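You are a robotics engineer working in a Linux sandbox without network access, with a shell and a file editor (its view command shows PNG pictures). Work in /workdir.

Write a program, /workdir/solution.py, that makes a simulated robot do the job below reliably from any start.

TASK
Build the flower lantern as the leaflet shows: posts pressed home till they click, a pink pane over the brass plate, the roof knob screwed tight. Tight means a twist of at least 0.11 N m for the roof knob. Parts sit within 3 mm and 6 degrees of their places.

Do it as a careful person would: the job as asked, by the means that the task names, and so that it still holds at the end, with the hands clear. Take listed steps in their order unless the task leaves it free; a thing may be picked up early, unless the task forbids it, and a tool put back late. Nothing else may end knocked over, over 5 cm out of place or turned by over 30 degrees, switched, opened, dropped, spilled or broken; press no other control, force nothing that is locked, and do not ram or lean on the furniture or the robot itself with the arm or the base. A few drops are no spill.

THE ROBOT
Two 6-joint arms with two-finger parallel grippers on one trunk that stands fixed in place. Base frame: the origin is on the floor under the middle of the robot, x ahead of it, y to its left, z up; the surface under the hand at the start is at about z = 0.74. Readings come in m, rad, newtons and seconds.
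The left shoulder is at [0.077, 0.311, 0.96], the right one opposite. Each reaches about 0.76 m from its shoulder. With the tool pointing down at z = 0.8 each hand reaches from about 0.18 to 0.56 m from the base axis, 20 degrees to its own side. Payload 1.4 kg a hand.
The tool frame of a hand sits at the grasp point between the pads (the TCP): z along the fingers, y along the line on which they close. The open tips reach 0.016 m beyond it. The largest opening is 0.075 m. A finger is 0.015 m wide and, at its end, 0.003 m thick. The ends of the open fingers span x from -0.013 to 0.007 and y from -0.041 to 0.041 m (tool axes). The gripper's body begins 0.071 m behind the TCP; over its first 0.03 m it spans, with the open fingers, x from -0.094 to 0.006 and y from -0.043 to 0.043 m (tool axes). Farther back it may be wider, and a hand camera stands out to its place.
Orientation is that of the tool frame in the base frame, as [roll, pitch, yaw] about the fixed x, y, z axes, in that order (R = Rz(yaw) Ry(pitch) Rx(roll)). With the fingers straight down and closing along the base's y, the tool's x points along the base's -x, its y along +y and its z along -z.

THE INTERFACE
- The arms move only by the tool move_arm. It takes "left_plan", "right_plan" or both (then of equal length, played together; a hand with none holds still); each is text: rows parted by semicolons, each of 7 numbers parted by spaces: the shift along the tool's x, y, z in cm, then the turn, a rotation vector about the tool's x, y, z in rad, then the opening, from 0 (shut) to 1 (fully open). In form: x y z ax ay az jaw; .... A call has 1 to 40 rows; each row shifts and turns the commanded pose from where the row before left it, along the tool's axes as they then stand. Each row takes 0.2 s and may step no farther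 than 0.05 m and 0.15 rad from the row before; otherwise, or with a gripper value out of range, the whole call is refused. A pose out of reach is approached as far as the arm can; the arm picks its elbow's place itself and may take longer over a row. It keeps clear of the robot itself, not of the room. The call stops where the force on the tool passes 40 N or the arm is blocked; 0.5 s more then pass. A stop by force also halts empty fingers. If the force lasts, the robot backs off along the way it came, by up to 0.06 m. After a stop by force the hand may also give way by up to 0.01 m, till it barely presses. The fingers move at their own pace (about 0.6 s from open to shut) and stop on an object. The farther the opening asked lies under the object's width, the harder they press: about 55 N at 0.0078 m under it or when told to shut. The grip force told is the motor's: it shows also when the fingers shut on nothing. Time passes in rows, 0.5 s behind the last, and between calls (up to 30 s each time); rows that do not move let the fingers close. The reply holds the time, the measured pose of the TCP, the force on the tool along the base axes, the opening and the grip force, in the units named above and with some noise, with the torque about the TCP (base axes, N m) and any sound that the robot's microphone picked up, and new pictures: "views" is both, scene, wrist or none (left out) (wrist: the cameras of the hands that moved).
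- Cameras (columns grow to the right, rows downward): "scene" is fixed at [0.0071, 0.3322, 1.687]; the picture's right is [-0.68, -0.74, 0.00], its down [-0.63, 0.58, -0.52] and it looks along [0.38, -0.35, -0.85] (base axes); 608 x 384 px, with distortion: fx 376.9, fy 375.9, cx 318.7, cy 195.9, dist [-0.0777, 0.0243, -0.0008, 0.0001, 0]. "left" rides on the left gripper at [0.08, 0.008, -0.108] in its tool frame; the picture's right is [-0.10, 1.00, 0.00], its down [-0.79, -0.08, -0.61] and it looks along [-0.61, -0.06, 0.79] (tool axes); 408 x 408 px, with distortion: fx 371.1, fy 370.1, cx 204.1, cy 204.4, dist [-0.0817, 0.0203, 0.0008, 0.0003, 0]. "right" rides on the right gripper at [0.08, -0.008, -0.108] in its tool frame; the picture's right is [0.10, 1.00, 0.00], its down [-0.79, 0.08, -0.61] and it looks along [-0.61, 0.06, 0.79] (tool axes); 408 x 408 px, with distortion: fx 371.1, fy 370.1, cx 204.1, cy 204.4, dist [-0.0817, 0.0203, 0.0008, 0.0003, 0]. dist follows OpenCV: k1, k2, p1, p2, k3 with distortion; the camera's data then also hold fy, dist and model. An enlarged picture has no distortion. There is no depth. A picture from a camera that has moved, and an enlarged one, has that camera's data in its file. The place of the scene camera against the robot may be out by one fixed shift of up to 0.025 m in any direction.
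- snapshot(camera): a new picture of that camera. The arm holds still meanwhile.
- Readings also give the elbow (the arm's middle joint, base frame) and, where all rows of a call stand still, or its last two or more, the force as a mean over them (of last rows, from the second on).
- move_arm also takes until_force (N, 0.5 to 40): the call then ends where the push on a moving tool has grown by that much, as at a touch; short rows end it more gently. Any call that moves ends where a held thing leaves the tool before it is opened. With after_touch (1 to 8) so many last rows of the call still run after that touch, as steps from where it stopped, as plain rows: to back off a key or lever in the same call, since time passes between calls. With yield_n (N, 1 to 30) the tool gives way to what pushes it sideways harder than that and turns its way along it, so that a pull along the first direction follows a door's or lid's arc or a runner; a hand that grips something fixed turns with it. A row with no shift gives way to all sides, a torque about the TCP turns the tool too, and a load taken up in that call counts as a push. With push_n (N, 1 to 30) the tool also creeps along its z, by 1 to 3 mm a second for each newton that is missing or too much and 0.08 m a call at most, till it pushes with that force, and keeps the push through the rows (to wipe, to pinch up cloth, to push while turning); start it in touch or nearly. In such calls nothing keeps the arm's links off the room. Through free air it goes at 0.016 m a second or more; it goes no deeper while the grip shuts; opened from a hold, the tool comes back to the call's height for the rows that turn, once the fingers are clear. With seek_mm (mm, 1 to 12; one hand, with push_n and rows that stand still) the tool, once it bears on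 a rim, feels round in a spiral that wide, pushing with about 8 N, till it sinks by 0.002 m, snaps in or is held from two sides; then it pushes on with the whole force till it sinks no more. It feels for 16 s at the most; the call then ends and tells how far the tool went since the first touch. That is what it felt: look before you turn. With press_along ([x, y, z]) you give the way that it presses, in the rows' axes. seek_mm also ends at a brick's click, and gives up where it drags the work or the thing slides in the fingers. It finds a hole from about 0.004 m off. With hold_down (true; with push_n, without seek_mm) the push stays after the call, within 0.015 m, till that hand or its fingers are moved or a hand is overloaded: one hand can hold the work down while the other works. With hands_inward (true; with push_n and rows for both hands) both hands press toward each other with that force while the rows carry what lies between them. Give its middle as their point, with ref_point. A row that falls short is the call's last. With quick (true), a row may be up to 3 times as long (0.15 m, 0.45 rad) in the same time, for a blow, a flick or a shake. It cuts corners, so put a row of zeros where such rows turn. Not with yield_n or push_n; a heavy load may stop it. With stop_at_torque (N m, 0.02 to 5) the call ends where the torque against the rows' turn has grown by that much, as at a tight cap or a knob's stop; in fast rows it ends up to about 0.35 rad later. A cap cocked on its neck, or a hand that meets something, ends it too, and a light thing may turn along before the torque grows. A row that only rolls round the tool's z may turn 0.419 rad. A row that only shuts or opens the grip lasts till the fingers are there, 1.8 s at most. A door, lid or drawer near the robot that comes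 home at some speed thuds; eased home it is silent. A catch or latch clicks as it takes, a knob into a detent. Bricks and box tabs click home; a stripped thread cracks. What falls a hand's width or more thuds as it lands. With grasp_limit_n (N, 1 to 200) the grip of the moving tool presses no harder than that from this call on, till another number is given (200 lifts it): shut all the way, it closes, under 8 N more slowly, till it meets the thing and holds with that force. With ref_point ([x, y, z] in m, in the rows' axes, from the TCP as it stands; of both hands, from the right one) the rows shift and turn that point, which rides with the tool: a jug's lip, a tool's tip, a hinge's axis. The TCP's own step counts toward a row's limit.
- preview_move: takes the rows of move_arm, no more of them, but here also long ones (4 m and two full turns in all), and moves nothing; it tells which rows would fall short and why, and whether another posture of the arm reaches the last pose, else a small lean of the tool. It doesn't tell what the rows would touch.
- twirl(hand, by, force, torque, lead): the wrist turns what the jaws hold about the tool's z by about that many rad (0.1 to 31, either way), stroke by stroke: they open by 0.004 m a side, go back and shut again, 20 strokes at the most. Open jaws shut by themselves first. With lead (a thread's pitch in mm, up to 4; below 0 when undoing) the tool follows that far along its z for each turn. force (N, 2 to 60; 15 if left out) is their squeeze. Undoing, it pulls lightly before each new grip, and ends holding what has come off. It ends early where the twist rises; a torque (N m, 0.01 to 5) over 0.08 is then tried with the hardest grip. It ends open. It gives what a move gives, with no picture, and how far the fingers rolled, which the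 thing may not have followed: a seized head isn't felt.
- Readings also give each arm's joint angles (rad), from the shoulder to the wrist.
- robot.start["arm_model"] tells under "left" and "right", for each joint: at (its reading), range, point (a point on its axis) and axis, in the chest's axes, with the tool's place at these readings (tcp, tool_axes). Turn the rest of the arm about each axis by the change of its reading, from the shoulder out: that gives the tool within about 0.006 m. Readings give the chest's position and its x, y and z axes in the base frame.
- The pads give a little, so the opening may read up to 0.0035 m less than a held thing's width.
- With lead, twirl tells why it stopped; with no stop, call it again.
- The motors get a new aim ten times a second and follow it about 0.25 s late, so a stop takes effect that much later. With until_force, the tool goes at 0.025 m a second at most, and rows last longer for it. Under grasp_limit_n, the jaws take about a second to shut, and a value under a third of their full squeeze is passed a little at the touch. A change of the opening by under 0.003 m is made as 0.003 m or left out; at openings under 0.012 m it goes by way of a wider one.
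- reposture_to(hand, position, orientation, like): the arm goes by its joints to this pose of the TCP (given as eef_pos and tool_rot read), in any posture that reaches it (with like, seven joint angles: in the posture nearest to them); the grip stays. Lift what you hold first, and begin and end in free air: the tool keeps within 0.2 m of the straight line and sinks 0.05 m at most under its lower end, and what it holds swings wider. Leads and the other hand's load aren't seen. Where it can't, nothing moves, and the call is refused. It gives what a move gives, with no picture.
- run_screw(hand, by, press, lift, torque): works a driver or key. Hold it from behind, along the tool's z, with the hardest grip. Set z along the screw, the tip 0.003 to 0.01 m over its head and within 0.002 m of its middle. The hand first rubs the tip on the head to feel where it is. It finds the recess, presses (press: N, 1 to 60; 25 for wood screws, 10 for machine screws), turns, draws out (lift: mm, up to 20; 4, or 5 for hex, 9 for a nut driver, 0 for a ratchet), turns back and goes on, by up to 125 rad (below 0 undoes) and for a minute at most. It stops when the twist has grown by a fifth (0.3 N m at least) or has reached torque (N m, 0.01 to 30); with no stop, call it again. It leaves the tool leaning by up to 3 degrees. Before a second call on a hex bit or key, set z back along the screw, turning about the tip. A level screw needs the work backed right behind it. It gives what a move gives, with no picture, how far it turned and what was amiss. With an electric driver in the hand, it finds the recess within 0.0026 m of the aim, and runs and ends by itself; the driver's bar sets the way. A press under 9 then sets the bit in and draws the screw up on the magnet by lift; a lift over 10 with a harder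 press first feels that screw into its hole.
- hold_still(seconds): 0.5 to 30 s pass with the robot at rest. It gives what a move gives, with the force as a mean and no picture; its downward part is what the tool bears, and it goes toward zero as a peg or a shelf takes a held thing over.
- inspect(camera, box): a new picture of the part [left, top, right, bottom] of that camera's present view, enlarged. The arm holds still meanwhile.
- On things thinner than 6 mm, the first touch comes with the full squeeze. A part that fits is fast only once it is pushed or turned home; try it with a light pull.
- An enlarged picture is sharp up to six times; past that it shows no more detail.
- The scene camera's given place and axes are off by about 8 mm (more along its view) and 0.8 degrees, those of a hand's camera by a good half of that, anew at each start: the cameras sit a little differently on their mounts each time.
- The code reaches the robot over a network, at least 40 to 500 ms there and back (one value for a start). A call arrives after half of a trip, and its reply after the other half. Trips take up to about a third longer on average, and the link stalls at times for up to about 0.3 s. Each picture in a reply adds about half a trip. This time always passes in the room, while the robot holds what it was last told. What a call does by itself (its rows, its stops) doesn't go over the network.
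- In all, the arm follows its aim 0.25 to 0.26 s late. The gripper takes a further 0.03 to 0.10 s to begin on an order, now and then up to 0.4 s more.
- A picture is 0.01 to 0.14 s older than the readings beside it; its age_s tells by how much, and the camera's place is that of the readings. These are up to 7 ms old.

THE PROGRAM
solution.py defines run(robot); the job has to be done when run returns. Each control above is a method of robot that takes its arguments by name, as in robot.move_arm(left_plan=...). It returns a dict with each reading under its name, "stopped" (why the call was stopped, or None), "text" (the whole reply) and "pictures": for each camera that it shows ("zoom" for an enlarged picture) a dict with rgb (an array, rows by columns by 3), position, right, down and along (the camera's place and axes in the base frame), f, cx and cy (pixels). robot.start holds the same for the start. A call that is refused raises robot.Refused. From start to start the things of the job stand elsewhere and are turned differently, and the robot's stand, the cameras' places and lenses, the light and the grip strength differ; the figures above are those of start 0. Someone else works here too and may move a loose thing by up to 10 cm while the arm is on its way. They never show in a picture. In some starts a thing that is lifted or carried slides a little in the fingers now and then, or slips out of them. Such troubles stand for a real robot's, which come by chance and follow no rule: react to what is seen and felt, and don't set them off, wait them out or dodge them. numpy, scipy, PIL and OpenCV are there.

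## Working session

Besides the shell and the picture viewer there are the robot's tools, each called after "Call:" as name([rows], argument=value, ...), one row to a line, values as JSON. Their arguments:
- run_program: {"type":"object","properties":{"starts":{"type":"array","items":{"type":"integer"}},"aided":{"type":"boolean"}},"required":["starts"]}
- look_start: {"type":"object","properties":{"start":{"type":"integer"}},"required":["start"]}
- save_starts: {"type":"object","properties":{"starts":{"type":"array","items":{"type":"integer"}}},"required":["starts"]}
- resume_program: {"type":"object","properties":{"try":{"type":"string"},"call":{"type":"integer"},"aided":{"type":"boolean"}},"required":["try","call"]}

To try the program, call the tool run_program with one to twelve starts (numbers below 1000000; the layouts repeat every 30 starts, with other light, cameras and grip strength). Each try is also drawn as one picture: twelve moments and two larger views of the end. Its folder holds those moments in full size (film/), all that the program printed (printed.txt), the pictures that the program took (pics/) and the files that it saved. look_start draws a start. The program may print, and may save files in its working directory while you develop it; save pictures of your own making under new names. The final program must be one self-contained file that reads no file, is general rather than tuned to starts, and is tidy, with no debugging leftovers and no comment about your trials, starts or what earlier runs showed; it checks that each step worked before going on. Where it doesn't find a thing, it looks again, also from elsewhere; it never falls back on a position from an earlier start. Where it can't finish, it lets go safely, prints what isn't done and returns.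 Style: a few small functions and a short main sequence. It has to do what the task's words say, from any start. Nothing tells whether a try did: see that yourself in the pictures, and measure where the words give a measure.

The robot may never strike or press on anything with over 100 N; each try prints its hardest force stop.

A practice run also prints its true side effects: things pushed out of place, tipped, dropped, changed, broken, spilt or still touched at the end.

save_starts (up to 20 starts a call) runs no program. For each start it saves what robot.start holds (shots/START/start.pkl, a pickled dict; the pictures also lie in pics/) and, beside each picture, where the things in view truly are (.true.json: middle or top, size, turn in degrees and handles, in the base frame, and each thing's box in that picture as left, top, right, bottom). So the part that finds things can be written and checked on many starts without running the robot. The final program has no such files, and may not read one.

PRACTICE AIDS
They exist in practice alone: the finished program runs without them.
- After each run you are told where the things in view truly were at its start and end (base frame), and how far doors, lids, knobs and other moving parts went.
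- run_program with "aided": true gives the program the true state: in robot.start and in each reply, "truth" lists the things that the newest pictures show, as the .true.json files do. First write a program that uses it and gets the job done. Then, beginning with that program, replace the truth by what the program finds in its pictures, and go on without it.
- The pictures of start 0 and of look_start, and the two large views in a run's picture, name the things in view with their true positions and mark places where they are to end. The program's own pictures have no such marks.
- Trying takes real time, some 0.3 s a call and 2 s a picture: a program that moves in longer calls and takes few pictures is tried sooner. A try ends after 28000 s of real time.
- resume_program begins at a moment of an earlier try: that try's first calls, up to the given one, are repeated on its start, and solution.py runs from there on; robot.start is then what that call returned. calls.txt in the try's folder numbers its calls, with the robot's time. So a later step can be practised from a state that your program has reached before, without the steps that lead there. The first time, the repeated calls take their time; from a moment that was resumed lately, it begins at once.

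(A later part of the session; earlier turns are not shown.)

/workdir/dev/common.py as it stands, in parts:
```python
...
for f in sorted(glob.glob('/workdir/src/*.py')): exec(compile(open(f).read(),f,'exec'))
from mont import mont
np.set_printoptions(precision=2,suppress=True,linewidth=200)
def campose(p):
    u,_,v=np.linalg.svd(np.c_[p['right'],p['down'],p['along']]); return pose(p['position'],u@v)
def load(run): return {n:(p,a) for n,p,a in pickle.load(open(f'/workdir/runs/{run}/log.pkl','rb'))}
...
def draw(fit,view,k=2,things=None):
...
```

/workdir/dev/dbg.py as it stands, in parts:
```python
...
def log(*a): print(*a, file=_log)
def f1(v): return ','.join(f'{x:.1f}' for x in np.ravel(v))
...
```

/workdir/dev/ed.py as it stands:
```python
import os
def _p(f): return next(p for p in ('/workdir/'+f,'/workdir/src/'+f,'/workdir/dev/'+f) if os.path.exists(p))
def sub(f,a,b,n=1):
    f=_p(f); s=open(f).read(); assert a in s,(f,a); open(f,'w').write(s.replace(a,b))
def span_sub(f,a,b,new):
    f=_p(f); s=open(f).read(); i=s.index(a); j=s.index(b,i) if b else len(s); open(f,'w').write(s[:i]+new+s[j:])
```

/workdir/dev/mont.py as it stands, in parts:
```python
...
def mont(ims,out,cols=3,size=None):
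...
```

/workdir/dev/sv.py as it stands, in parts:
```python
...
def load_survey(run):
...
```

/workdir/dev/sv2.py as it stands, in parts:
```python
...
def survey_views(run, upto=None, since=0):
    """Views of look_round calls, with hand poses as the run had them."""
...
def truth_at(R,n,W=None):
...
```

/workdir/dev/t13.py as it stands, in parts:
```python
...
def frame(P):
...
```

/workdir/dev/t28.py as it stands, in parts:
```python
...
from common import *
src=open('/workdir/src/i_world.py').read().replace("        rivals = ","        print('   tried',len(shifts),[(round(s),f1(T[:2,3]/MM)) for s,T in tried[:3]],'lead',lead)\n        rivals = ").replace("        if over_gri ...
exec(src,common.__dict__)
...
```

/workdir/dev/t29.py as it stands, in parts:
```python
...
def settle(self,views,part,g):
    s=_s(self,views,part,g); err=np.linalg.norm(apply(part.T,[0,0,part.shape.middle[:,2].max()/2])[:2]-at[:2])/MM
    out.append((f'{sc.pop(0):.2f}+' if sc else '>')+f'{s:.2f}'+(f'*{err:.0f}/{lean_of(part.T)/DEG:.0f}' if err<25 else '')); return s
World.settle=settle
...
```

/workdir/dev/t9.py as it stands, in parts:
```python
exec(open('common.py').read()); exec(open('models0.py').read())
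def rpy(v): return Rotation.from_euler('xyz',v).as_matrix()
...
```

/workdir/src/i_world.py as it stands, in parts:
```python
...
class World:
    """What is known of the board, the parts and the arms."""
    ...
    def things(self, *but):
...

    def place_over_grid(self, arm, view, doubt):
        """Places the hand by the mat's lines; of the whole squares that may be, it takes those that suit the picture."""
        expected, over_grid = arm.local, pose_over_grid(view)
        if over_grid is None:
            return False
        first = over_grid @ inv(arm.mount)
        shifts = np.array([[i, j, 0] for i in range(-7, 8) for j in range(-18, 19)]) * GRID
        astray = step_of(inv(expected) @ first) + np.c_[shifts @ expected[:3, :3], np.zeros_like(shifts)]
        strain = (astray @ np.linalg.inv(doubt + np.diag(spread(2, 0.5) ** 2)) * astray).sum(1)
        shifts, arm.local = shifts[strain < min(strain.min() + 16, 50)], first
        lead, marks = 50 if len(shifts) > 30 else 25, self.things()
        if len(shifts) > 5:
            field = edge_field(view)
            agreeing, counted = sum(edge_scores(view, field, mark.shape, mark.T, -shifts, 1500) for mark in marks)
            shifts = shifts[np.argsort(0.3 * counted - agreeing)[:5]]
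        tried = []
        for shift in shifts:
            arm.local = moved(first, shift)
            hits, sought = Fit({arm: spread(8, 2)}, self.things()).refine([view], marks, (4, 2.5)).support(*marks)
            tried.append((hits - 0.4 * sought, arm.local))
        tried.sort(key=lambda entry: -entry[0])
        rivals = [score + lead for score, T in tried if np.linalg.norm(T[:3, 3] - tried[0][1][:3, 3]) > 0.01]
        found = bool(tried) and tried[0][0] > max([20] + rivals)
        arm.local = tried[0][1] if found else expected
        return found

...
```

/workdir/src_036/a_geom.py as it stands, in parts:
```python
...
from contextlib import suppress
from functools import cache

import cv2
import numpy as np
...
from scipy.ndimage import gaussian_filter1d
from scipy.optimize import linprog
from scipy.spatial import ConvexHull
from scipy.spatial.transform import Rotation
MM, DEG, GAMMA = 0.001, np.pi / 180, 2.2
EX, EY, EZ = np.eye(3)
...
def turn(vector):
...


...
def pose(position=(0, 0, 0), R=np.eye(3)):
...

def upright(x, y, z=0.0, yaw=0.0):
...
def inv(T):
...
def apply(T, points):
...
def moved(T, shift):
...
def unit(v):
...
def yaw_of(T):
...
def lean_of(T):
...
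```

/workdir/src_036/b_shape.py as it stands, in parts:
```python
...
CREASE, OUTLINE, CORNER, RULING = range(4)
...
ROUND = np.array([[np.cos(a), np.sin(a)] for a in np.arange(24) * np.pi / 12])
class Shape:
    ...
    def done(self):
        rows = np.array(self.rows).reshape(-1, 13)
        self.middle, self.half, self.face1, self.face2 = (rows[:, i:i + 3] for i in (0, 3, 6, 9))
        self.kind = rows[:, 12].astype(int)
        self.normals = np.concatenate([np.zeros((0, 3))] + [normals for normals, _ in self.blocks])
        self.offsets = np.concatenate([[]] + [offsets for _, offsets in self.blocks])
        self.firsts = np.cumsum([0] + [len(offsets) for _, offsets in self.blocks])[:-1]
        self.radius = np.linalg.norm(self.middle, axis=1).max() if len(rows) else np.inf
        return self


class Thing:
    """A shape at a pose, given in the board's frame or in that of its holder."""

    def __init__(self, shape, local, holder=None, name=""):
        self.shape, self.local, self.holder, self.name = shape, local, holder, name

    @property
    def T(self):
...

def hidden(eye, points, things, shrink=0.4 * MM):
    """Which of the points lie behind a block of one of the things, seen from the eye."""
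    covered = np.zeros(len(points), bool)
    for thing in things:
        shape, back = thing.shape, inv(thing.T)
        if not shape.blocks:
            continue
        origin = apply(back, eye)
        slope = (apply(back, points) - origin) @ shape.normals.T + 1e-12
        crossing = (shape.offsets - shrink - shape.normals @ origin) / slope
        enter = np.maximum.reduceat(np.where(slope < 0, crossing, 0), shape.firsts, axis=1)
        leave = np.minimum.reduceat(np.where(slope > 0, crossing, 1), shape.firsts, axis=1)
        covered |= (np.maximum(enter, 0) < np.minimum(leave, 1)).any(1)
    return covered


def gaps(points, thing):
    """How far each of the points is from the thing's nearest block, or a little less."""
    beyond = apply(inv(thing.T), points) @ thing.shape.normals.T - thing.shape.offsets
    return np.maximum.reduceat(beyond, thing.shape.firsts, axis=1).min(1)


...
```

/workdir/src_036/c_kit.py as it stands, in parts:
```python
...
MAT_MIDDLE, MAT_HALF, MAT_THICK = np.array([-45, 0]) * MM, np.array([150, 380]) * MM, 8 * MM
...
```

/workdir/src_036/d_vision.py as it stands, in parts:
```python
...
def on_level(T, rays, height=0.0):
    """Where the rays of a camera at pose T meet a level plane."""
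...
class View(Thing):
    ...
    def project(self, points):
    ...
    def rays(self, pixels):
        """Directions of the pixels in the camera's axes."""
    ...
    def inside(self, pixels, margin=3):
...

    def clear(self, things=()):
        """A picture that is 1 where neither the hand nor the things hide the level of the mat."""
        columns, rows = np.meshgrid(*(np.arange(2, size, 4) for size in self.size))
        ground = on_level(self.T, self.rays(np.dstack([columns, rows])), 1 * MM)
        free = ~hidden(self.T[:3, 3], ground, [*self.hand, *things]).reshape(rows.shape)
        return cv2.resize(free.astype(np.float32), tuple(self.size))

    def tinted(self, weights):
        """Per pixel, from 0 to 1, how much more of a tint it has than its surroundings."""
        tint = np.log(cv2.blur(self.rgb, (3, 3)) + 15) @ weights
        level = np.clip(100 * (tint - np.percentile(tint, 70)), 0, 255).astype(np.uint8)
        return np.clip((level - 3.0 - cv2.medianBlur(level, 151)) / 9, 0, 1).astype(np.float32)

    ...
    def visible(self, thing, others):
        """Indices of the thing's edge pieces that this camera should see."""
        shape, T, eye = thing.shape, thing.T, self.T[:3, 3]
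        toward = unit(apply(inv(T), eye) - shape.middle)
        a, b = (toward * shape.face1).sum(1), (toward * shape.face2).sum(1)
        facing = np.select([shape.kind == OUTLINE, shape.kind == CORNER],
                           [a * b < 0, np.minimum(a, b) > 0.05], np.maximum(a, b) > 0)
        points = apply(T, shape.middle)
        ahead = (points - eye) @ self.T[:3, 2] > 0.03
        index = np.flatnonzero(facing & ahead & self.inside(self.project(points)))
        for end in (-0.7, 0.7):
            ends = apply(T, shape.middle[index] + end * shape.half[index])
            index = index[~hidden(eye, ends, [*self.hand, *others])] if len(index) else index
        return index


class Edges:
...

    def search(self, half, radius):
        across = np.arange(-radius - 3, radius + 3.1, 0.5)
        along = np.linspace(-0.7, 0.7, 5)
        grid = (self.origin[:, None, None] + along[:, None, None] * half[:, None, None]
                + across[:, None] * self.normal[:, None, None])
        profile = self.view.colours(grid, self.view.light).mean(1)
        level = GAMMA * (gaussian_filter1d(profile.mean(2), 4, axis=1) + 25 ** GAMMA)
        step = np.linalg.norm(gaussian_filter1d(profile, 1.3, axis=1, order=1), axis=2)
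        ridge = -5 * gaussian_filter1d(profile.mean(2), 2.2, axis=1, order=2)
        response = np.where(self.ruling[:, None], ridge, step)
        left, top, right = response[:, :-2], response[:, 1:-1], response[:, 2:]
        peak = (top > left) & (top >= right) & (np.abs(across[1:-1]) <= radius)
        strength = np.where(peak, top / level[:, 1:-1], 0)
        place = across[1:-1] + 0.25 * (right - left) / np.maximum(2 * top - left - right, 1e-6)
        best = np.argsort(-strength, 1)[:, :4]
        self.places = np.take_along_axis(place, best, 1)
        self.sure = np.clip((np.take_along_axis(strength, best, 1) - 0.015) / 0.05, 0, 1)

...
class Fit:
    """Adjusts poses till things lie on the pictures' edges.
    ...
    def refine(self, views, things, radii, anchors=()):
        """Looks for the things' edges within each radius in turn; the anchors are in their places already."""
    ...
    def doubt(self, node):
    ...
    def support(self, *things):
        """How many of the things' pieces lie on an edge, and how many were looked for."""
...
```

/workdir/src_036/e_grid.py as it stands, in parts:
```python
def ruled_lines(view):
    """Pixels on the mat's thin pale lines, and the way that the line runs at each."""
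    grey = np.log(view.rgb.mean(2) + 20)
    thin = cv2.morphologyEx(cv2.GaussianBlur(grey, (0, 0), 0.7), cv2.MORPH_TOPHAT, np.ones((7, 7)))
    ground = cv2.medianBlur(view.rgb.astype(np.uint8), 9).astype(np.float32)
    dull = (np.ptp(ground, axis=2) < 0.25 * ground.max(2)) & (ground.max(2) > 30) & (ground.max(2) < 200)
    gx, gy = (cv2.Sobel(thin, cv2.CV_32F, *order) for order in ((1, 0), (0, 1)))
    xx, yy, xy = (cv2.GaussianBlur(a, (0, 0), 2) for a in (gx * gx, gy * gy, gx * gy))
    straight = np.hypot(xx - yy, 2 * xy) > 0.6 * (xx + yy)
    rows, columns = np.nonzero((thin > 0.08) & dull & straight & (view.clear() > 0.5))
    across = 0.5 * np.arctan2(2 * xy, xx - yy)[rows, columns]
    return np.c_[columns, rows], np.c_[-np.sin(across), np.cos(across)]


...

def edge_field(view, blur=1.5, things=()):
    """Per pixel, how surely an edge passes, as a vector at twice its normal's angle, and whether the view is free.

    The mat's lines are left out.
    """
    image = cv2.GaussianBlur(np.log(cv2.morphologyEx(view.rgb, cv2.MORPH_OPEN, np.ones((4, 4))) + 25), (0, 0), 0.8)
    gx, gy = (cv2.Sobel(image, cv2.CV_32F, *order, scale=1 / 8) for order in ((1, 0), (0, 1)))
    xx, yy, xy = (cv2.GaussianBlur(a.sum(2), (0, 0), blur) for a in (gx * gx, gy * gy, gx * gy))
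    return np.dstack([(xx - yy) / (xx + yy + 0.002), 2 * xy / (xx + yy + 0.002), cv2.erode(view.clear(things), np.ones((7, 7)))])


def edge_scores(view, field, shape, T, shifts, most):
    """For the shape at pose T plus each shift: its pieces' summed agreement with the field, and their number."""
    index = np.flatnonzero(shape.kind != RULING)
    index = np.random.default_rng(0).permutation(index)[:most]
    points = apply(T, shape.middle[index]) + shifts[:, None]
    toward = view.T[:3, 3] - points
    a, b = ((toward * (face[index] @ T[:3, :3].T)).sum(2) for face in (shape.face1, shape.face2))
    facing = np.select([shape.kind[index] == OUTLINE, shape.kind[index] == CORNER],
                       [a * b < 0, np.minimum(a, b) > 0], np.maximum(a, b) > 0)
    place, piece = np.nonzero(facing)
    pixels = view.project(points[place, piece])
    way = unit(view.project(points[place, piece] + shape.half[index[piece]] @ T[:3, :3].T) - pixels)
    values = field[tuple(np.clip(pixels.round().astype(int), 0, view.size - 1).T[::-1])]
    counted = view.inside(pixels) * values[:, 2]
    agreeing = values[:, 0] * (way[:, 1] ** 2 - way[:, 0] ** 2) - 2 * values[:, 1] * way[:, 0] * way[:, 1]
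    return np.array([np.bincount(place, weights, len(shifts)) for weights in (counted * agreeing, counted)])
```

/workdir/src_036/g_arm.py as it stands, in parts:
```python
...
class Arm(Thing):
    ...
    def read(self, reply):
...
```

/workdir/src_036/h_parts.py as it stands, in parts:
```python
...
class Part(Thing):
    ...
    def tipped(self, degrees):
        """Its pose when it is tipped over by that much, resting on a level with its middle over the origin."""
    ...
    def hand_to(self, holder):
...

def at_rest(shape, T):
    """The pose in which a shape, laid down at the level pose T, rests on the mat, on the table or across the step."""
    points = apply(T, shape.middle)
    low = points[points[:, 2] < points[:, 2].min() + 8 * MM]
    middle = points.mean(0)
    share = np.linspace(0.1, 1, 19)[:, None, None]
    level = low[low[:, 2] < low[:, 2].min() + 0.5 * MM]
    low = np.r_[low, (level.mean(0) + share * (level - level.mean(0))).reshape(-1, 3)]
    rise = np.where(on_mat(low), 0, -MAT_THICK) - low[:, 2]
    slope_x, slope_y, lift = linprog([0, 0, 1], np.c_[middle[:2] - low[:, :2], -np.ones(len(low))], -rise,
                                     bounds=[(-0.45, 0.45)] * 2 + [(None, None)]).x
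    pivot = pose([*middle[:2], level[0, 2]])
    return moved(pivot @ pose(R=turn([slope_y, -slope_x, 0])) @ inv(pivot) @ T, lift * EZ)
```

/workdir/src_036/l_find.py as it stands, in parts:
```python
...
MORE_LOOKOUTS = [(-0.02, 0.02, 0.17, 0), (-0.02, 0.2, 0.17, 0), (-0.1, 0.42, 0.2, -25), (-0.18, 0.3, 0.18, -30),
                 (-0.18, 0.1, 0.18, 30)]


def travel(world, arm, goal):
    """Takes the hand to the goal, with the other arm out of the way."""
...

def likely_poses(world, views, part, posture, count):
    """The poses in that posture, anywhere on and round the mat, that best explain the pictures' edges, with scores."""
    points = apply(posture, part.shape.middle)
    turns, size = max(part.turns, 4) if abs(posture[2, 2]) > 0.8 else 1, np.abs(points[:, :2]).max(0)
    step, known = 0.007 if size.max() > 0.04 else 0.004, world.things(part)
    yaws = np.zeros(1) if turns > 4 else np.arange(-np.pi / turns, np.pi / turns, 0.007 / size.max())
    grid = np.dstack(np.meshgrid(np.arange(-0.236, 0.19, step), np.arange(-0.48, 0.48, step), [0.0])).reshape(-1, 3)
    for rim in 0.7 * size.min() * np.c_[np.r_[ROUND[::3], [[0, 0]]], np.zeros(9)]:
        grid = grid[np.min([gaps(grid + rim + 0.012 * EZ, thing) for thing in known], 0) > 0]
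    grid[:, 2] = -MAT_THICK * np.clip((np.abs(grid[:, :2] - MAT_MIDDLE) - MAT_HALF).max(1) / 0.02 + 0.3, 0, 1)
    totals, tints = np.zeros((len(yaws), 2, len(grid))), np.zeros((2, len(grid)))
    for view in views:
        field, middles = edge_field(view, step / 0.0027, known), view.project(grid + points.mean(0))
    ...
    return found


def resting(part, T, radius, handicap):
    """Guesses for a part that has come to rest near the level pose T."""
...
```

```bash
cd /workdir/dev; python3 - <<'E'
from ed import *
s=open('/workdir/src/h_parts.py').read(); open('/workdir/dev/atrest.py','w').write(s[s.index('def at_rest'):])
span_sub('h_parts.py','\n\ndef at_rest',None,'')
sub('a_geom.py','from scipy.optimize import linprog\n','')
sub('common.py','from mont import mont\n','from mont import mont\nfrom scipy.optimize import linprog\nexec(open("/workdir/dev/atrest.py").read())\n')

sub('b_shape.py','''        return self


class Thing:''','''        return self

    def facing(self, eyes, index=slice(None)):
        """Which of the pieces show as edges from each of the eyes, given in the shape's own frame."""
        a, b = (eyes @ face[index].T - (face * self.middle)[index].sum(1) for face in (self.face1, self.face2))
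        return np.select([self.kind[index] == OUTLINE, self.kind[index] == CORNER],
                         [a * b < 0, np.minimum(a, b) > 0.01], np.maximum(a, b) > 0)


class Thing:''')
span_sub('b_shape.py','def hidden(','def gaps(','''def first_hit(eye, points, things):
    """For each point, the share of the way from the eye at which a block of one of the things begins, or else 1."""
    hit = np.ones(len(points))
    for thing in things:
        shape, back = thing.shape, inv(thing.T)
        if not shape.blocks:
            continue
        origin = apply(back, eye)
        slope = (apply(back, points) - origin) @ shape.normals.T + 1e-12
        crossing = (shape.offsets - 0.4 * MM - shape.normals @ origin) / slope
        enter = np.maximum.reduceat(np.where(slope < 0, crossing, 0), shape.firsts, axis=1).clip(0)
        leave = np.minimum.reduceat(np.where(slope > 0, crossing, 1), shape.firsts, axis=1)
        hit = np.minimum(hit, np.where(enter < leave, enter, 1).min(1))
    return hit


def hidden(eye, points, things):
    return first_hit(eye, points, things) < 1


def relief(eye, ground, things):
    """The height of what the eye sees in front of each point of the ground."""
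    return eye[2] + (ground[:, 2] - eye[2]) * first_hit(eye, ground, things)


''')
span_sub('d_vision.py','    def clear(','    def tinted(','''    def heights(self, things=()):
        """Per pixel, the height at which it shows the hand, one of the things or the table."""
        columns, rows = np.meshgrid(*(np.arange(2, size, 4) for size in self.size))
        ground = on_level(self.T, self.rays(np.dstack([columns, rows])), -MAT_THICK)
        heights = relief(self.T[:3, 3], ground, [*self.hand, *things]).reshape(rows.shape)
        return cv2.resize(heights.astype(np.float32), tuple(self.size), interpolation=cv2.INTER_NEAREST)

''')
span_sub('d_vision.py','        toward = unit(apply(inv(T), eye)','        for end in','''        points = apply(T, shape.middle)
        ahead = (points - eye) @ self.T[:3, 2] > 0.03
        index = np.flatnonzero(shape.facing(apply(inv(T), eye)) & ahead & self.inside(self.project(points)))
''')
sub('e_grid.py','(view.clear() > 0.5)','(view.heights() < 0)')
span_sub('e_grid.py','def edge_field(',None,'''def edge_field(view, blur=1.5, things=()):
    """Per pixel, how surely an edge passes, as a vector at twice its normal's angle, and from what height up it counts.

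    The mat's lines and the edges of the things are left out.
    """
    image = cv2.GaussianBlur(np.log(cv2.morphologyEx(view.rgb, cv2.MORPH_OPEN, np.ones((4, 4))) + 25), (0, 0), 0.8)
    gx, gy = (cv2.Sobel(image, cv2.CV_32F, *order, scale=1 / 8) for order in ((1, 0), (0, 1)))
    xx, yy, xy = (cv2.GaussianBlur(a.sum(2), (0, 0), blur) for a in (gx * gx, gy * gy, gx * gy))
    heights = cv2.dilate(view.heights(things), np.ones((7, 7)))
    for thing in things:
        shape, index = thing.shape, view.visible(thing, things)
        index = index[shape.kind[index] != RULING]
        ends = [view.project(apply(thing.T, shape.middle[index] + s * shape.half[index])) for s in (-1, 1)]
        cv2.polylines(heights, list(np.stack(ends, 1).round().astype(np.int32)), False, 1.0, 5)
    return np.dstack([(xx - yy) / (xx + yy + 0.002), 2 * xy / (xx + yy + 0.002), heights])


def edge_scores(view, field, shape, poses, most):
    """For the shape at each of the poses: its pieces' summed agreement with the field, and their number."""
    index = np.random.default_rng(0).permutation(np.flatnonzero(shape.kind != RULING))[:most]
    R, p = np.split((inv(view.T) @ poses)[:, :3].astype(np.float32), [3], axis=2)
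    place, piece = np.nonzero(shape.facing(-(R * p).sum(1), index))
    middles, ends = ((R @ points[index].T.astype(np.float32) + p)[place, :, piece]
                     for points in (shape.middle, shape.middle + shape.half))
    pixels = view.pixels(middles)
    way = unit(view.pixels(ends) - pixels)
    values = field[tuple(np.clip(pixels.round().astype(int), 0, view.size - 1).T[::-1])]
    counted = view.inside(pixels) & (middles @ view.T[2, :3] + view.T[2, 3] > values[:, 2] - 3 * MM)
    agreeing = values[:, 0] * (way[:, 1] ** 2 - way[:, 0] ** 2) - 2 * values[:, 1] * way[:, 0] * way[:, 1]
    return np.array([np.bincount(place, weights, len(poses)) for weights in (counted * agreeing, counted)])
''')
sub('i_world.py','''            field = edge_field(view)
            agreeing, counted = sum(edge_scores(view, field, mark.shape, mark.T, -shifts, 1500) for mark in marks)
''','''            field, slides = edge_field(view), np.array([pose(-shift) for shift in shifts])
            agreeing, counted = sum(edge_scores(view, field, mark.shape, slides @ mark.T, 1500) for mark in marks)
''')
span_sub('l_find.py','def likely_poses(','def search(','''def resting(part, R, xs, ys, things):
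    """The poses in which the part, turned by R, comes to rest on the things with its middle over each x and y."""
    points, step = (part.shape.middle - part.centre) @ R.T, xs[1] - xs[0]
    rim = int(np.linalg.norm(points, axis=1).max() / step) + 1
    wider = [axis[0] + step * np.arange(-rim, len(axis) + rim) for axis in (xs, ys)]
    table = np.stack(np.meshgrid(*wider, [-MAT_THICK], indexing="ij"), -1)
    ground = relief(1000 * EZ, table.reshape(-1, 3), things).reshape(table.shape[:2]).astype(np.float32)
    heights = np.zeros((len(LEANS), len(xs), len(ys)), np.float32)
    for height, lean in zip(heights, LEANS):
        leaning = points @ turn(lean).T
        leaning = leaning[np.argsort(-leaning[:, 2])]
        underside = dict(zip(map(tuple, (leaning[:, :2] / step).round().astype(int) + rim), leaning[:, 2].tolist()))
        for (i, j), z in underside.items():
            np.maximum(height, ground[i:i + len(xs), j:j + len(ys)] - z, out=height)
    best = (heights + 3 * MM * np.linalg.norm(LEANS, axis=1)[:, None, None]).argmin(0)
    poses = np.array([pose(R=turn(lean) @ R) @ pose(-part.centre) for lean in LEANS])[best]
    poses[..., :3, 3] += np.dstack([*np.meshgrid(xs, ys, indexing="ij"), np.take_along_axis(heights, best[None], 0)[0]])
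    return poses.reshape(-1, 4, 4)


def likely_poses(world, views, part, tip, area, count):
    """The poses in an area, tipped over by about that much, that best explain the pictures' edges, with scores."""
    posture, known = part.tipped(tip), world.things(part)
    turns, size = 1 if tip == 90 else part.turns, np.abs(apply(posture, part.shape.middle)[:, :2]).max()
    step = 0.007 if size > 0.04 else 0.004
    yaws = np.zeros(1) if turns > 4 else np.arange(-np.pi / turns, np.pi / turns, 0.007 / size)
    fields, tints, found = [edge_field(view, step / 0.0027, known) for view in views], [], []
    for view in views if part.tint is not None else []:
        bare = (view.heights([world.room, *known]) < 0).astype(np.float32)
        tints.append(cv2.GaussianBlur(np.dstack([view.tinted(part.tint) * bare, bare]), (0, 0), 8))
    for yaw in yaws:
        poses = resting(part, turn(yaw * EZ) @ posture[:3, :3], *(np.arange(*ends, step) for ends in area.T), known)
        middles, edges, tinted = poses[:, :3] @ np.r_[part.centre, 1], *np.zeros((2, 2, len(poses)))
        for view, field, tint in zip_longest(views, fields, tints):
            pixels = view.project(middles)
            seen = np.flatnonzero(view.inside(pixels, -20))
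            edges[:, seen] += edge_scores(view, field, part.shape, poses[seen], 150)
            if tint is not None:
                tinted += tint[tuple(np.clip(pixels.astype(int), 0, view.size - 1).T[::-1])].T * view.inside(pixels)
        raised = middles[:, 2] > apply(posture, part.centre)[2] + 3 * MM
        scores = edges[0] / (edges[1] + 20) + 0.5 * tinted[0] / (tinted[1] + 1) - 0.1 * raised
        found += [(scores[i], poses[i]) for i in np.argsort(-scores)[:200]]
    best = []
    for score, T in sorted(found, key=lambda entry: -entry[0]):
        if len(best) < count and all(math.dist(T[:3, 3], other[:3, 3]) > 0.02 for _, other in best):
            best.append((score, T.copy()))
    return best


def locate(world, views, part, seats):
    """Gives the part the pose that the pictures bear out best, on one of the seats or anywhere else.

    Returns its lead over the best pose elsewhere.
    """
    tried, area = [], AREA
    for seat in seats:
        part.holder, part.local = seat.holder, seat.local
        guesses = [(moved(seat.local, rise * EZ), part.doubt(2, 2, 3), 6, 0) for rise in np.arange(0, seat.depth + MM, 4 * MM)]
        tried.append((0.5 + world.settle(views, part, guesses), part.T, seat.holder))
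    for tip, handicap in ({0: 0} | part.tips).items():
        best, T, _ = max(tried, key=lambda entry: entry[0], default=(0, None, None))
        area = apply(T, part.centre)[:2] + [[-0.02], [0.02]] if best > 1.25 else AREA
        part.holder = part.local = None
        for score, part.local in likely_poses(world, views, part, tip, area, 5):
            guesses = [(part.local, part.doubt([4, 4, 2], 5, 5), radius, handicap) for radius in (4, 10)]
            tried.append((score + world.settle(views, part, guesses), part.T, None))
    best, part.local, holder = max(tried, key=lambda entry: entry[0])
    rivals = [score for score, T, _ in tried if math.dist(apply(T, part.centre), apply(part.T, part.centre)) > 0.03]
    part.hand_to(holder)
    return best - max([0.75, *rivals])


''')
sub('l_find.py','''                 (-0.18, 0.1, 0.18, 30)]
''','''                 (-0.18, 0.1, 0.18, 30)]
AREA = np.array([[-0.236, -0.48], [0.19, 0.48]])
LEANS = np.array([0 * EZ] + [angle * DEG * np.r_[way, 0] for angle in (5, 10, 17, 26, 38, 50) for way in ROUND[::2]])
''')
sub('a_geom.py','from functools import cache\n','from functools import cache\nfrom itertools import zip_longest\n')
E
cat > t43.py <<'E'
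# locate on recorded surveys
from sv2 import *
import common, sv
_s=World.settle
def settle(self,views,part,g):
    s=_s(self,views,part,g); err=np.linalg.norm(apply(part.T,[0,0,part.shape.middle[:,2].max()/2])[:2]-at[:2])/MM
    a=sc.pop(0) if sc else 0
    out.append((a+s,f'{a:.2f}+{s:.2f}'+(f'*{err:.0f}/{lean_of(part.T)/DEG:.0f}' if err<25 else f'@{f1(apply(part.T,part.centre)/MM)}' if V else ''))); return s
V=len(sys.argv)==2
World.settle=settle
_l=common.likely_poses
def lp(*a):
    r=_l(*a); sc.extend(s for s,T in r); return r
common.likely_poses=lp
from lay import layout
def get(run):
    if run[:3]<'035':
        W,views,n,tr=sv.load_survey(run); return W,views[:14],tr
    W,R,views=survey_views(run,upto=37); W=World(R); tr=truth_at(R,37); off=np.r_[tr['base']['centre'][:2],.748]
    for t in tr.values(): t['at']=np.array(t['centre'])-off
    return W,views,tr
for run in sys.argv[1:]:
    W,views,tr=get(run); t0=time.time(); line=run[-3:]
    for part in (W.roof,W.frame,W.candle,W.cup,W.knob):
        at=tr[part.name]['at']; out=[]; sc=[]; s=locate(W,views,part,[]); out.sort(reverse=True)
        good=[o for a,o in out if '*' in o]; bad=[o for a,o in out if '*' not in o]
        ok='*' in out[0][1] and abs(lean_of(part.T)/DEG-(tr[part.name].get('tilt') or 0))<6
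        if V or not ok or s<.3 or part.tips and len(good)>1 and sorted([a for a,o in out if '*' in o and abs(int(o.split('/')[1])-lean_of(part.T)/DEG)>30]+[0])[-1]>out[0][0]-.12: line+=f"\n   {'' if ok else 'WRONG '}{part.name} t{tr[part.name].get('tilt')} {s:.2f} {' '.join(good[:4])} | {' '.join(bad[:2])}".replace('0.','.')
        else: line+=f' {part.name[:3]} {s:.2f}'
    print(line,f'{time.time()-t0:.0f}s',flush=True)
E
export OMP_NUM_THREADS=1; python3 t43.py 036_start63 & python3 t43.py 036_start100; wait
```

```text
100
   roof t0 .41 .43+.73*0/0 | .30+.40@133.8,-157.2,66.1 .23+.40@128.9,-137.4,67.5
   frame t0 .54 .65+.90*0/1 | .47+.54@136.2,-182.0,38.1 .45+.54@115.9,-17.6,53.6
   candle t0 .64 .79+.82*0/1 .42+.41*18/95 .44+.38*18/86 .45+.35*4/89 | .40+.57@166.2,86.0,14.2 .40+.49@17.4,49.7,14.8
   cup t0 .83 .75+.83*0/2 .77+.55*1/177 .28+.27*4/89 .20+.28*4/91 | .29+.46@186.5,-5.2,1.8 .26+.49@177.4,59.4,-.3
   knob t180 .59 .63+.71*0/179 .65+.65*3/5 .63+.44*5/87 .70+.37*5/92 | .25+.39@15.0,-159.2,3.9 .21+.27@15.3,-289.9,31.5 57s
t63
   roof t0 .33 .37+.70*0/0 | .28+.38@-45.3,247.9,28.8 .21+.35@64.3,8.9,75.8
   frame t0 .48 .54+.92*0/0 | .46+.52@121.4,13.8,34.1 .45+.50@143.0,-124.3,41.1
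   WRONG candle t17 .07 .48+.55*2/6 | .56+.40@-193.0,159.0,18.5 .48+.48@-223.6,54.9,7.7
   cup t0 .75 .69+.85*0/1 .70+.55*0/179 .57+.31*2/33 .57+.30*2/148 | .31+.47@179.3,186.3,1.2 .27+.48@188.1,82.9,1.6
   knob t0 .76 .64+.87*0/1 .68+.56*2/173 .73+.49*0/87 .66+.44*2/91 | .23+.44@12.6,-161.2,28.2 .23+.24@19.3,-287.7,31.1 118s
```

```bash
cd /workdir/dev; python3 - <<'E'
from ed import *
span_sub('l_find.py','def resting(','def likely_poses(','''def resting(part, posture, xs, ys, things):
    """The poses in which the part, put down in that posture at each x and y, comes to rest on the things."""
    points, step = apply(posture, part.shape.middle), xs[1] - xs[0]
    rim = int(np.linalg.norm(points, axis=1).max() / step) + 1
    wider = [axis[0] + step * np.arange(-rim, len(axis) + rim) for axis in (xs, ys)]
    table = np.stack(np.meshgrid(*wider, [-MAT_THICK], indexing="ij"), -1)
    ground = relief(1000 * EZ, table.reshape(-1, 3), things).reshape(table.shape[:2]).astype(np.float32)
    lifts = np.full((len(LEANS), len(xs), len(ys)), -1, np.float32)
    for lift, lean in zip(lifts, LEANS):
        leaning = apply(lean, points)
        leaning = leaning[np.argsort(-leaning[:, 2])]
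        underside = dict(zip(map(tuple, (leaning[:, :2] / step).round().astype(int) + rim), leaning[:, 2].tolist()))
        for (i, j), z in underside.items():
            np.maximum(lift, ground[i:i + len(xs), j:j + len(ys)] - z, out=lift)
    middles = [apply(lean @ posture, part.centre)[2] + 3 * MM * lean_of(lean) for lean in LEANS]
    lowest = (lifts.T + middles).T.argmin(0)
    poses = (LEANS @ posture)[lowest]
    poses[..., :3, 3] += np.dstack([*np.meshgrid(xs, ys, indexing="ij"), np.take_along_axis(lifts, lowest[None], 0)[0]])
    return poses.reshape(-1, 4, 4)


''')
sub('l_find.py','turn(yaw * EZ) @ posture[:3, :3], *','upright(0, 0, 0, yaw) @ posture, *')
sub('l_find.py','LEANS = np.array([0 * EZ] + [angle * DEG * np.r_[way, 0] for angle in (5, 10, 17, 26, 38, 50) for way in ROUND[::2]])','''LEANS = np.array([pose()] + [pose(R=turn(angle * DEG * np.r_[way, 0])) for angle in (5, 10, 17, 26, 38, 50)
                            for way in ROUND[::2]])''')
E
export OMP_NUM_THREADS=1; python3 t43.py 036_start63 034_start70 034_start79 033_start49 033_start43 > /tmp/a.txt 2>&1 & python3 t43.py 033_start{31,33,30,32,52,35} > /tmp/b.txt 2>&1; wait; cat /tmp/a.txt /tmp/b.txt
```

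```text
t63 roo 0.33 fra 0.39 can 0.54 cup 0.75 kno 0.76 59s
t70 roo 0.42 fra 0.53 can 0.59 cup 0.70
   knob t180 .52 .59+.69*0/180 .62+.63*3/3 .57+.50*6/92 .69+.34*6/91 | .31+.27 .30+.24 74s
t79 roo 0.34 fra 0.67 can 0.43 cup 0.46 kno 0.83 123s
t49
   roof t0 -.04 .32+.39*7/3 | .28+.39 .27+.39 fra 0.51 can 0.47 cup 0.57
   WRONG knob t0 .46 .73+.48*2/178 .73+.44*1/88 .66+.48*3/90 .63+.47*9/2 | .37+.36 .42+.25 137s
t43
   roof t9 .25 .41+.59*2/7 | .31+.40 .25+.31 fra 0.72 can 0.69 cup 0.65 kno 0.92 54s
t31
   roof t0 .17 .34+.58*0/0 | .31+.41 .28+.41 fra 0.48 can 0.94 cup 0.56 kno 0.83 63s
t33 roo 0.46
   frame t0 .30 .56+.90*0/0 | .49+.68 .53+.62 can 0.72 cup 0.62
   WRONG knob t0 .32 .58+.49*2/177 .60+.44*9/1 .62+.40*2/90 .60+.38*2/89 | .35+.28 .26+.32 73s
t30
   roof t0 .29 .42+.76*0/0 | .38+.51 .34+.56
   frame t5 .09 .58+.75*0/5 | .63+.60 .59+.61 can 1.00 cup 0.60 kno 0.88 62s
t32 roo 0.41
   frame t0 .26 .53+.95*0/0 | .59+.62 .51+.68 can 1.01 cup 0.84
   WRONG knob t0 .64 .65+.74*3/48 .66+.57*1/87 .67+.51*2/87 .60+.54*2/164 | .18+.39 .18+.34 60s
t52 roo 0.36 fra 0.31 can 0.82 cup 0.76 kno 0.83 58s
t35
   roof t0 .26 .35+.66*0/0 | .26+.46 .21+.38 fra 0.46 can 0.70 cup 0.46 kno 0.72 56s
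```

```bash
cd /workdir/dev; python3 - <<'E'
from ed import *
span_sub('l_find.py','def likely_poses(','def locate(','''def likely_poses(world, views, part, tip, area, count):
    """The places in an area at which the part, tipped over by about that much, best explains the pictures' edges.

    Each is a score with the poses there and round about.
    """
    posture, known = part.tipped(tip), world.things(part)
    turns, size = 1 if tip == 90 else part.turns, np.abs(apply(posture, part.shape.middle)[:, :2]).max()
    step, found = 0.007 if size > 0.04 else 0.004, []
    xs, ys = (np.arange(*ends, step) for ends in area.T)
    about = round(0.007 / step) * np.array([0, 1, -1, len(ys), -len(ys), len(ys) + 1, len(ys) - 1, 1 - len(ys), -1 - len(ys)])
    fields, tints = [edge_field(view, step / 0.0027, known) for view in views], []
    for view in views if part.tint is not None else []:
        bare = (view.heights([world.room, *known]) < 0).astype(np.float32)
        tints.append(cv2.GaussianBlur(np.dstack([view.tinted(part.tint) * bare, bare]), (0, 0), 8))
    for yaw in [0] if turns > 4 else np.arange(-np.pi / turns, np.pi / turns, 0.007 / size):
        level = upright(0, 0, 0, yaw) @ posture
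        poses = resting(part, level, xs, ys, known)
        middles, edges, tinted = poses[:, :3] @ np.r_[part.centre, 1], *np.zeros((2, 2, len(poses)))
        for view, field, tint in zip_longest(views, fields, tints):
            pixels = view.project(middles)
            seen = np.flatnonzero(view.inside(pixels, -20))
            edges[:, seen] += edge_scores(view, field, part.shape, poses[seen], 150)
            if tint is not None:
                tinted += tint[tuple(np.clip(pixels.astype(int), 0, view.size - 1).T[::-1])].T * view.inside(pixels)
        raised = np.clip((middles[:, 2] - apply(level, part.centre)[2]) / 0.02, 0, 1)
        scores = edges[0] / (edges[1] + 20) + 0.5 * tinted[0] / (tinted[1] + 1) - 0.25 * raised
        found += [(scores[i], poses.take(i + about, 0, mode="clip")) for i in np.argsort(-scores)[:200]]
    best = []
    for score, poses in sorted(found, key=lambda entry: -entry[0]):
        if len(best) < count and all(math.dist(poses[0, :3, 3], others[0, :3, 3]) > 0.02 for _, others in best):
            best.append((score, poses))
    return best


''')
sub('l_find.py','''        for score, part.local in likely_poses(world, views, part, tip, area, 5):
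            guesses = [(part.local, part.doubt([4, 4, 2], 5, 5), radius, handicap) for radius in (4, 10)]
''','''        for score, poses in likely_poses(world, views, part, tip, area, 4 if area is AREA else 1):
            part.local = poses[0]
            guesses = [(T, part.doubt([4, 4, 1.5], 4, 5), radius, handicap) for T, radius in zip([poses[0], *poses], [10] + [4] * 9)]
''')
E
export OMP_NUM_THREADS=1; python3 t43.py 036_start63 034_start70 034_start79 033_start49 033_start43 > /tmp/a.txt 2>&1 & python3 t43.py 033_start{31,33,30,32,52,35} > /tmp/b.txt 2>&1; wait; cat /tmp/a.txt /tmp/b.txt
```

```text
t63 roo 0.33 fra 0.54 can 0.53 cup 0.66 kno 0.75 66s
t70 roo 0.42 fra 0.74 can 0.58 cup 0.69
   WRONG knob t180 .53 .62+.66*5/1 .57+.68*0/180 .68+.39*8/91 .28+.42*15/1 | .31+.29 .25+.19 68s
t79 roo 0.34 fra 0.74 can 0.42 cup 0.51 kno 0.84 132s
t49
   roof t0 -.03 .32+.40*7/1 | .28+.40 .24+.43 fra 0.66 can 0.38 cup 0.57 kno 0.60 134s
t43
   roof t9 .25 .41+.60*2/7 | .31+.41 .21+.34 fra 0.77 can 0.69 cup 0.69 kno 0.96 64s
t31
   roof t0 .17 .34+.58*0/0 | .25+.45 .21+.27 fra 0.64 can 0.94 cup 0.55 kno 0.84 69s
t33 roo 0.46 fra 0.44 can 0.72 cup 0.63
   knob t0 .38 .60+.54*8/2 .58+.47*3/179 .62+.40*2/90 .60+.38*9/90 | .27+.28 .26+.26 88s
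t30 roo 0.44
   frame t5 .22 .58+.75*0/5 | .48+.62 .44+.61 can 1.00 cup 0.61 kno 0.88 71s
t32 roo 0.37 fra 0.41 can 1.01 cup 0.84
   WRONG knob t0 .62 .65+.72*3/49 .60+.54*2/164 .68+.45*1/90 .42+.59*4/2 | .18+.32 65s
t52 roo 0.31 fra 0.47 can 0.81 cup 0.76 kno 0.83 68s
t35
   roof t0 .26 .35+.66*0/0 | .21+.51 .24+.30 fra 0.63 can 0.85 cup 0.49 kno 0.72 66s
```

```bash
cd /workdir/dev; cat > t44.py <<'E'
from sv2 import *
import sv
rows=[]
for run,name in (('033_start49','roof'),('033_start33','knob'),('033_start32','knob'),('034_start70','knob')):
    W,views,n,tr=sv.load_survey(run); views=views[:14]; part=getattr(W,name); t=tr[name]; print(run,name,f1(t['at']/MM),t.get('tilt'),t['yaw'])
    part.local=at_rest(part.shape,upright(*t['at'][:2],0,t['yaw']*DEG)@part.tipped(180 if (t.get('tilt') or 0)>170 else 0))
    vs=[v for v in views if v.inside(v.project(t['at']),0) and not hidden(v.T[:3,3],t['at'][None],v.hand)[0]]
    fit=Fit({part:part.doubt([4,4,1],3,5)},W.things()).refine(views,[part],(4,3,2.5)); print(fit.support(part),f1(apply(part.T,part.centre)/MM),f1(lean_of(part.T)/DEG),len(vs))
    for v in (vs*5)[:5]:
        k=2 if name=='roof' else 5; im=cv2.copyMakeBorder(draw(fit,v,k),300,300,300,300,0); u,w=(v.project(t['at'])*k).astype(int)
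        rows.append(cv2.resize(im[w+100:w+500,u+100:u+500],(300,300),interpolation=cv2.INTER_AREA))
mont(rows,'/workdir/v/a.png',5)
E
python3 t44.py
```

```text
033_start49 roof -121.0,-316.0,35.0 0 -167.0
(131, 373) -121.6,-316.2,30.4 1.0 1
033_start33 knob -140.0,-195.0,14.0 0 142.0
(54, 99) -140.1,-194.8,13.9 0.8 3
033_start32 knob -212.0,-196.0,6.0 0 -101.0
(89, 113) -211.8,-195.4,5.5 1.3 3
034_start70 knob 150.0,-88.0,6.0 180 170.0
(118, 181) 149.8,-87.8,6.2 179.8 5
```

View /workdir/v/a.png

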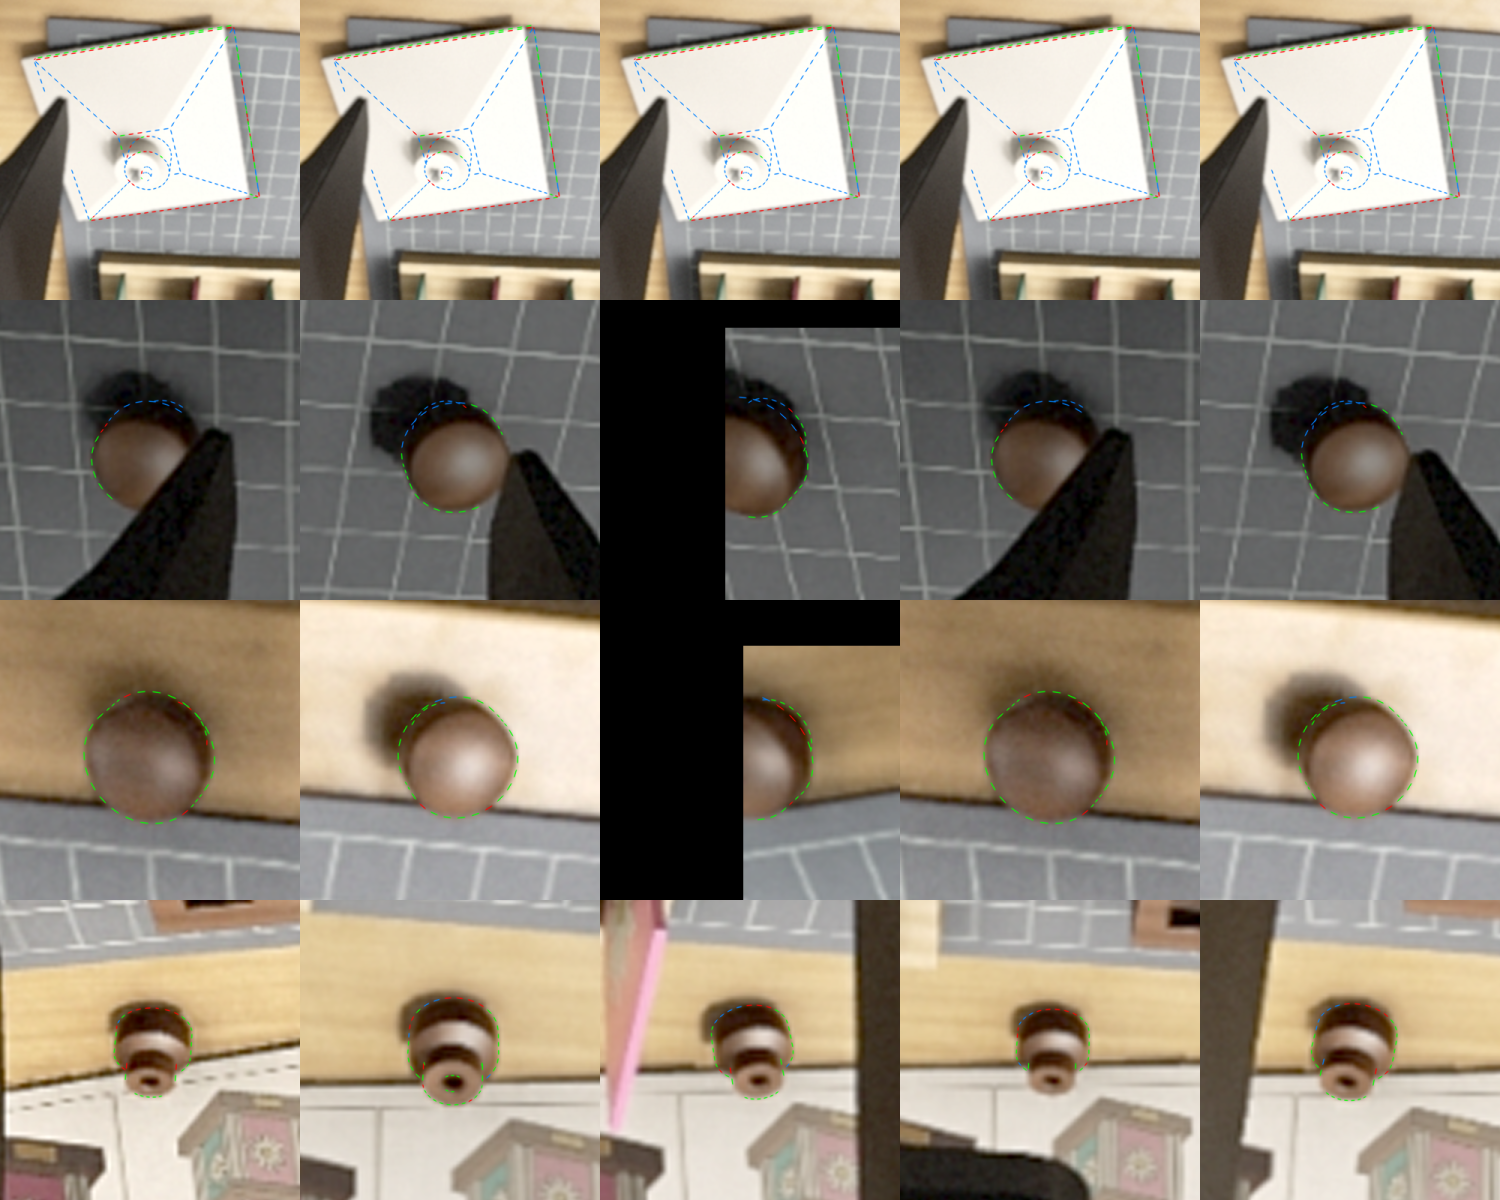

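```bash
cd /workdir/dev; grep -h located ../runs/033_start49/log.txt ../runs/033_start31/log.txt; cat > t45.py <<'E'
from sv2 import *
import sv
W,views,n,tr=sv.load_survey('033_start49'); views=views[:14]; part=W.roof; t=tr['roof']
ims=[]
for dx in (0,.003,-.003):
  for dy in (0,.003,-.003):
    part.local=at_rest(part.shape,upright(*t['at'][:2]+[dx,dy],0,t['yaw']*DEG))
    fit=Fit({part:part.doubt([4,4,1],3,5)},W.things()).refine(views,[part],(10,5,2.5)); print(fit.support(part),f1(apply(part.T,part.centre)/MM),f1(lean_of(part.T)/DEG),f1(yaw_of(part.T)/DEG),[(views.index(e.view),int((np.abs(e.miss)<1).sum()),len(e.miss)) for e in fit.edges])
part.local=at_rest(part.shape,upright(*t['at'][:2],0,t['yaw']*DEG)); fit=Fit({part:part.doubt([4,4,1],3,5)},W.things()).refine(views,[part],(10,5,2.5))
mont([draw(fit,e.view,1) for e in fit.edges],'/workdir/v/a.png',4)
E
python3 t45.py
```

```text
(132, 373) -121.7,-316.3,30.4 1.2 -166.5 [(4, 28, 52), (5, 54, 246), (6, 50, 75)]
(132, 373) -121.7,-316.2,30.4 1.1 -166.6 [(4, 26, 52), (5, 55, 246), (6, 51, 75)]
(122, 349) -120.7,-319.9,29.8 4.7 -168.3 [(4, 20, 51), (5, 75, 224), (6, 27, 74)]
(132, 373) -121.7,-316.3,30.3 1.2 -166.5 [(4, 27, 52), (5, 55, 246), (6, 50, 75)]
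(132, 373) -121.6,-316.2,30.4 1.1 -166.6 [(4, 26, 52), (5, 55, 246), (6, 51, 75)]
(123, 345) -120.7,-320.1,29.7 5.0 -168.4 [(4, 17, 47), (5, 78, 224), (6, 28, 74)]
(131, 373) -121.7,-316.3,30.4 1.2 -166.5 [(4, 27, 52), (5, 54, 246), (6, 50, 75)]
(130, 373) -121.7,-316.1,30.5 1.0 -166.6 [(4, 26, 52), (5, 52, 246), (6, 52, 75)]
(96, 347) -121.4,-317.9,30.6 1.9 -167.4 [(4, 27, 53), (5, 40, 220), (6, 29, 74)]
```

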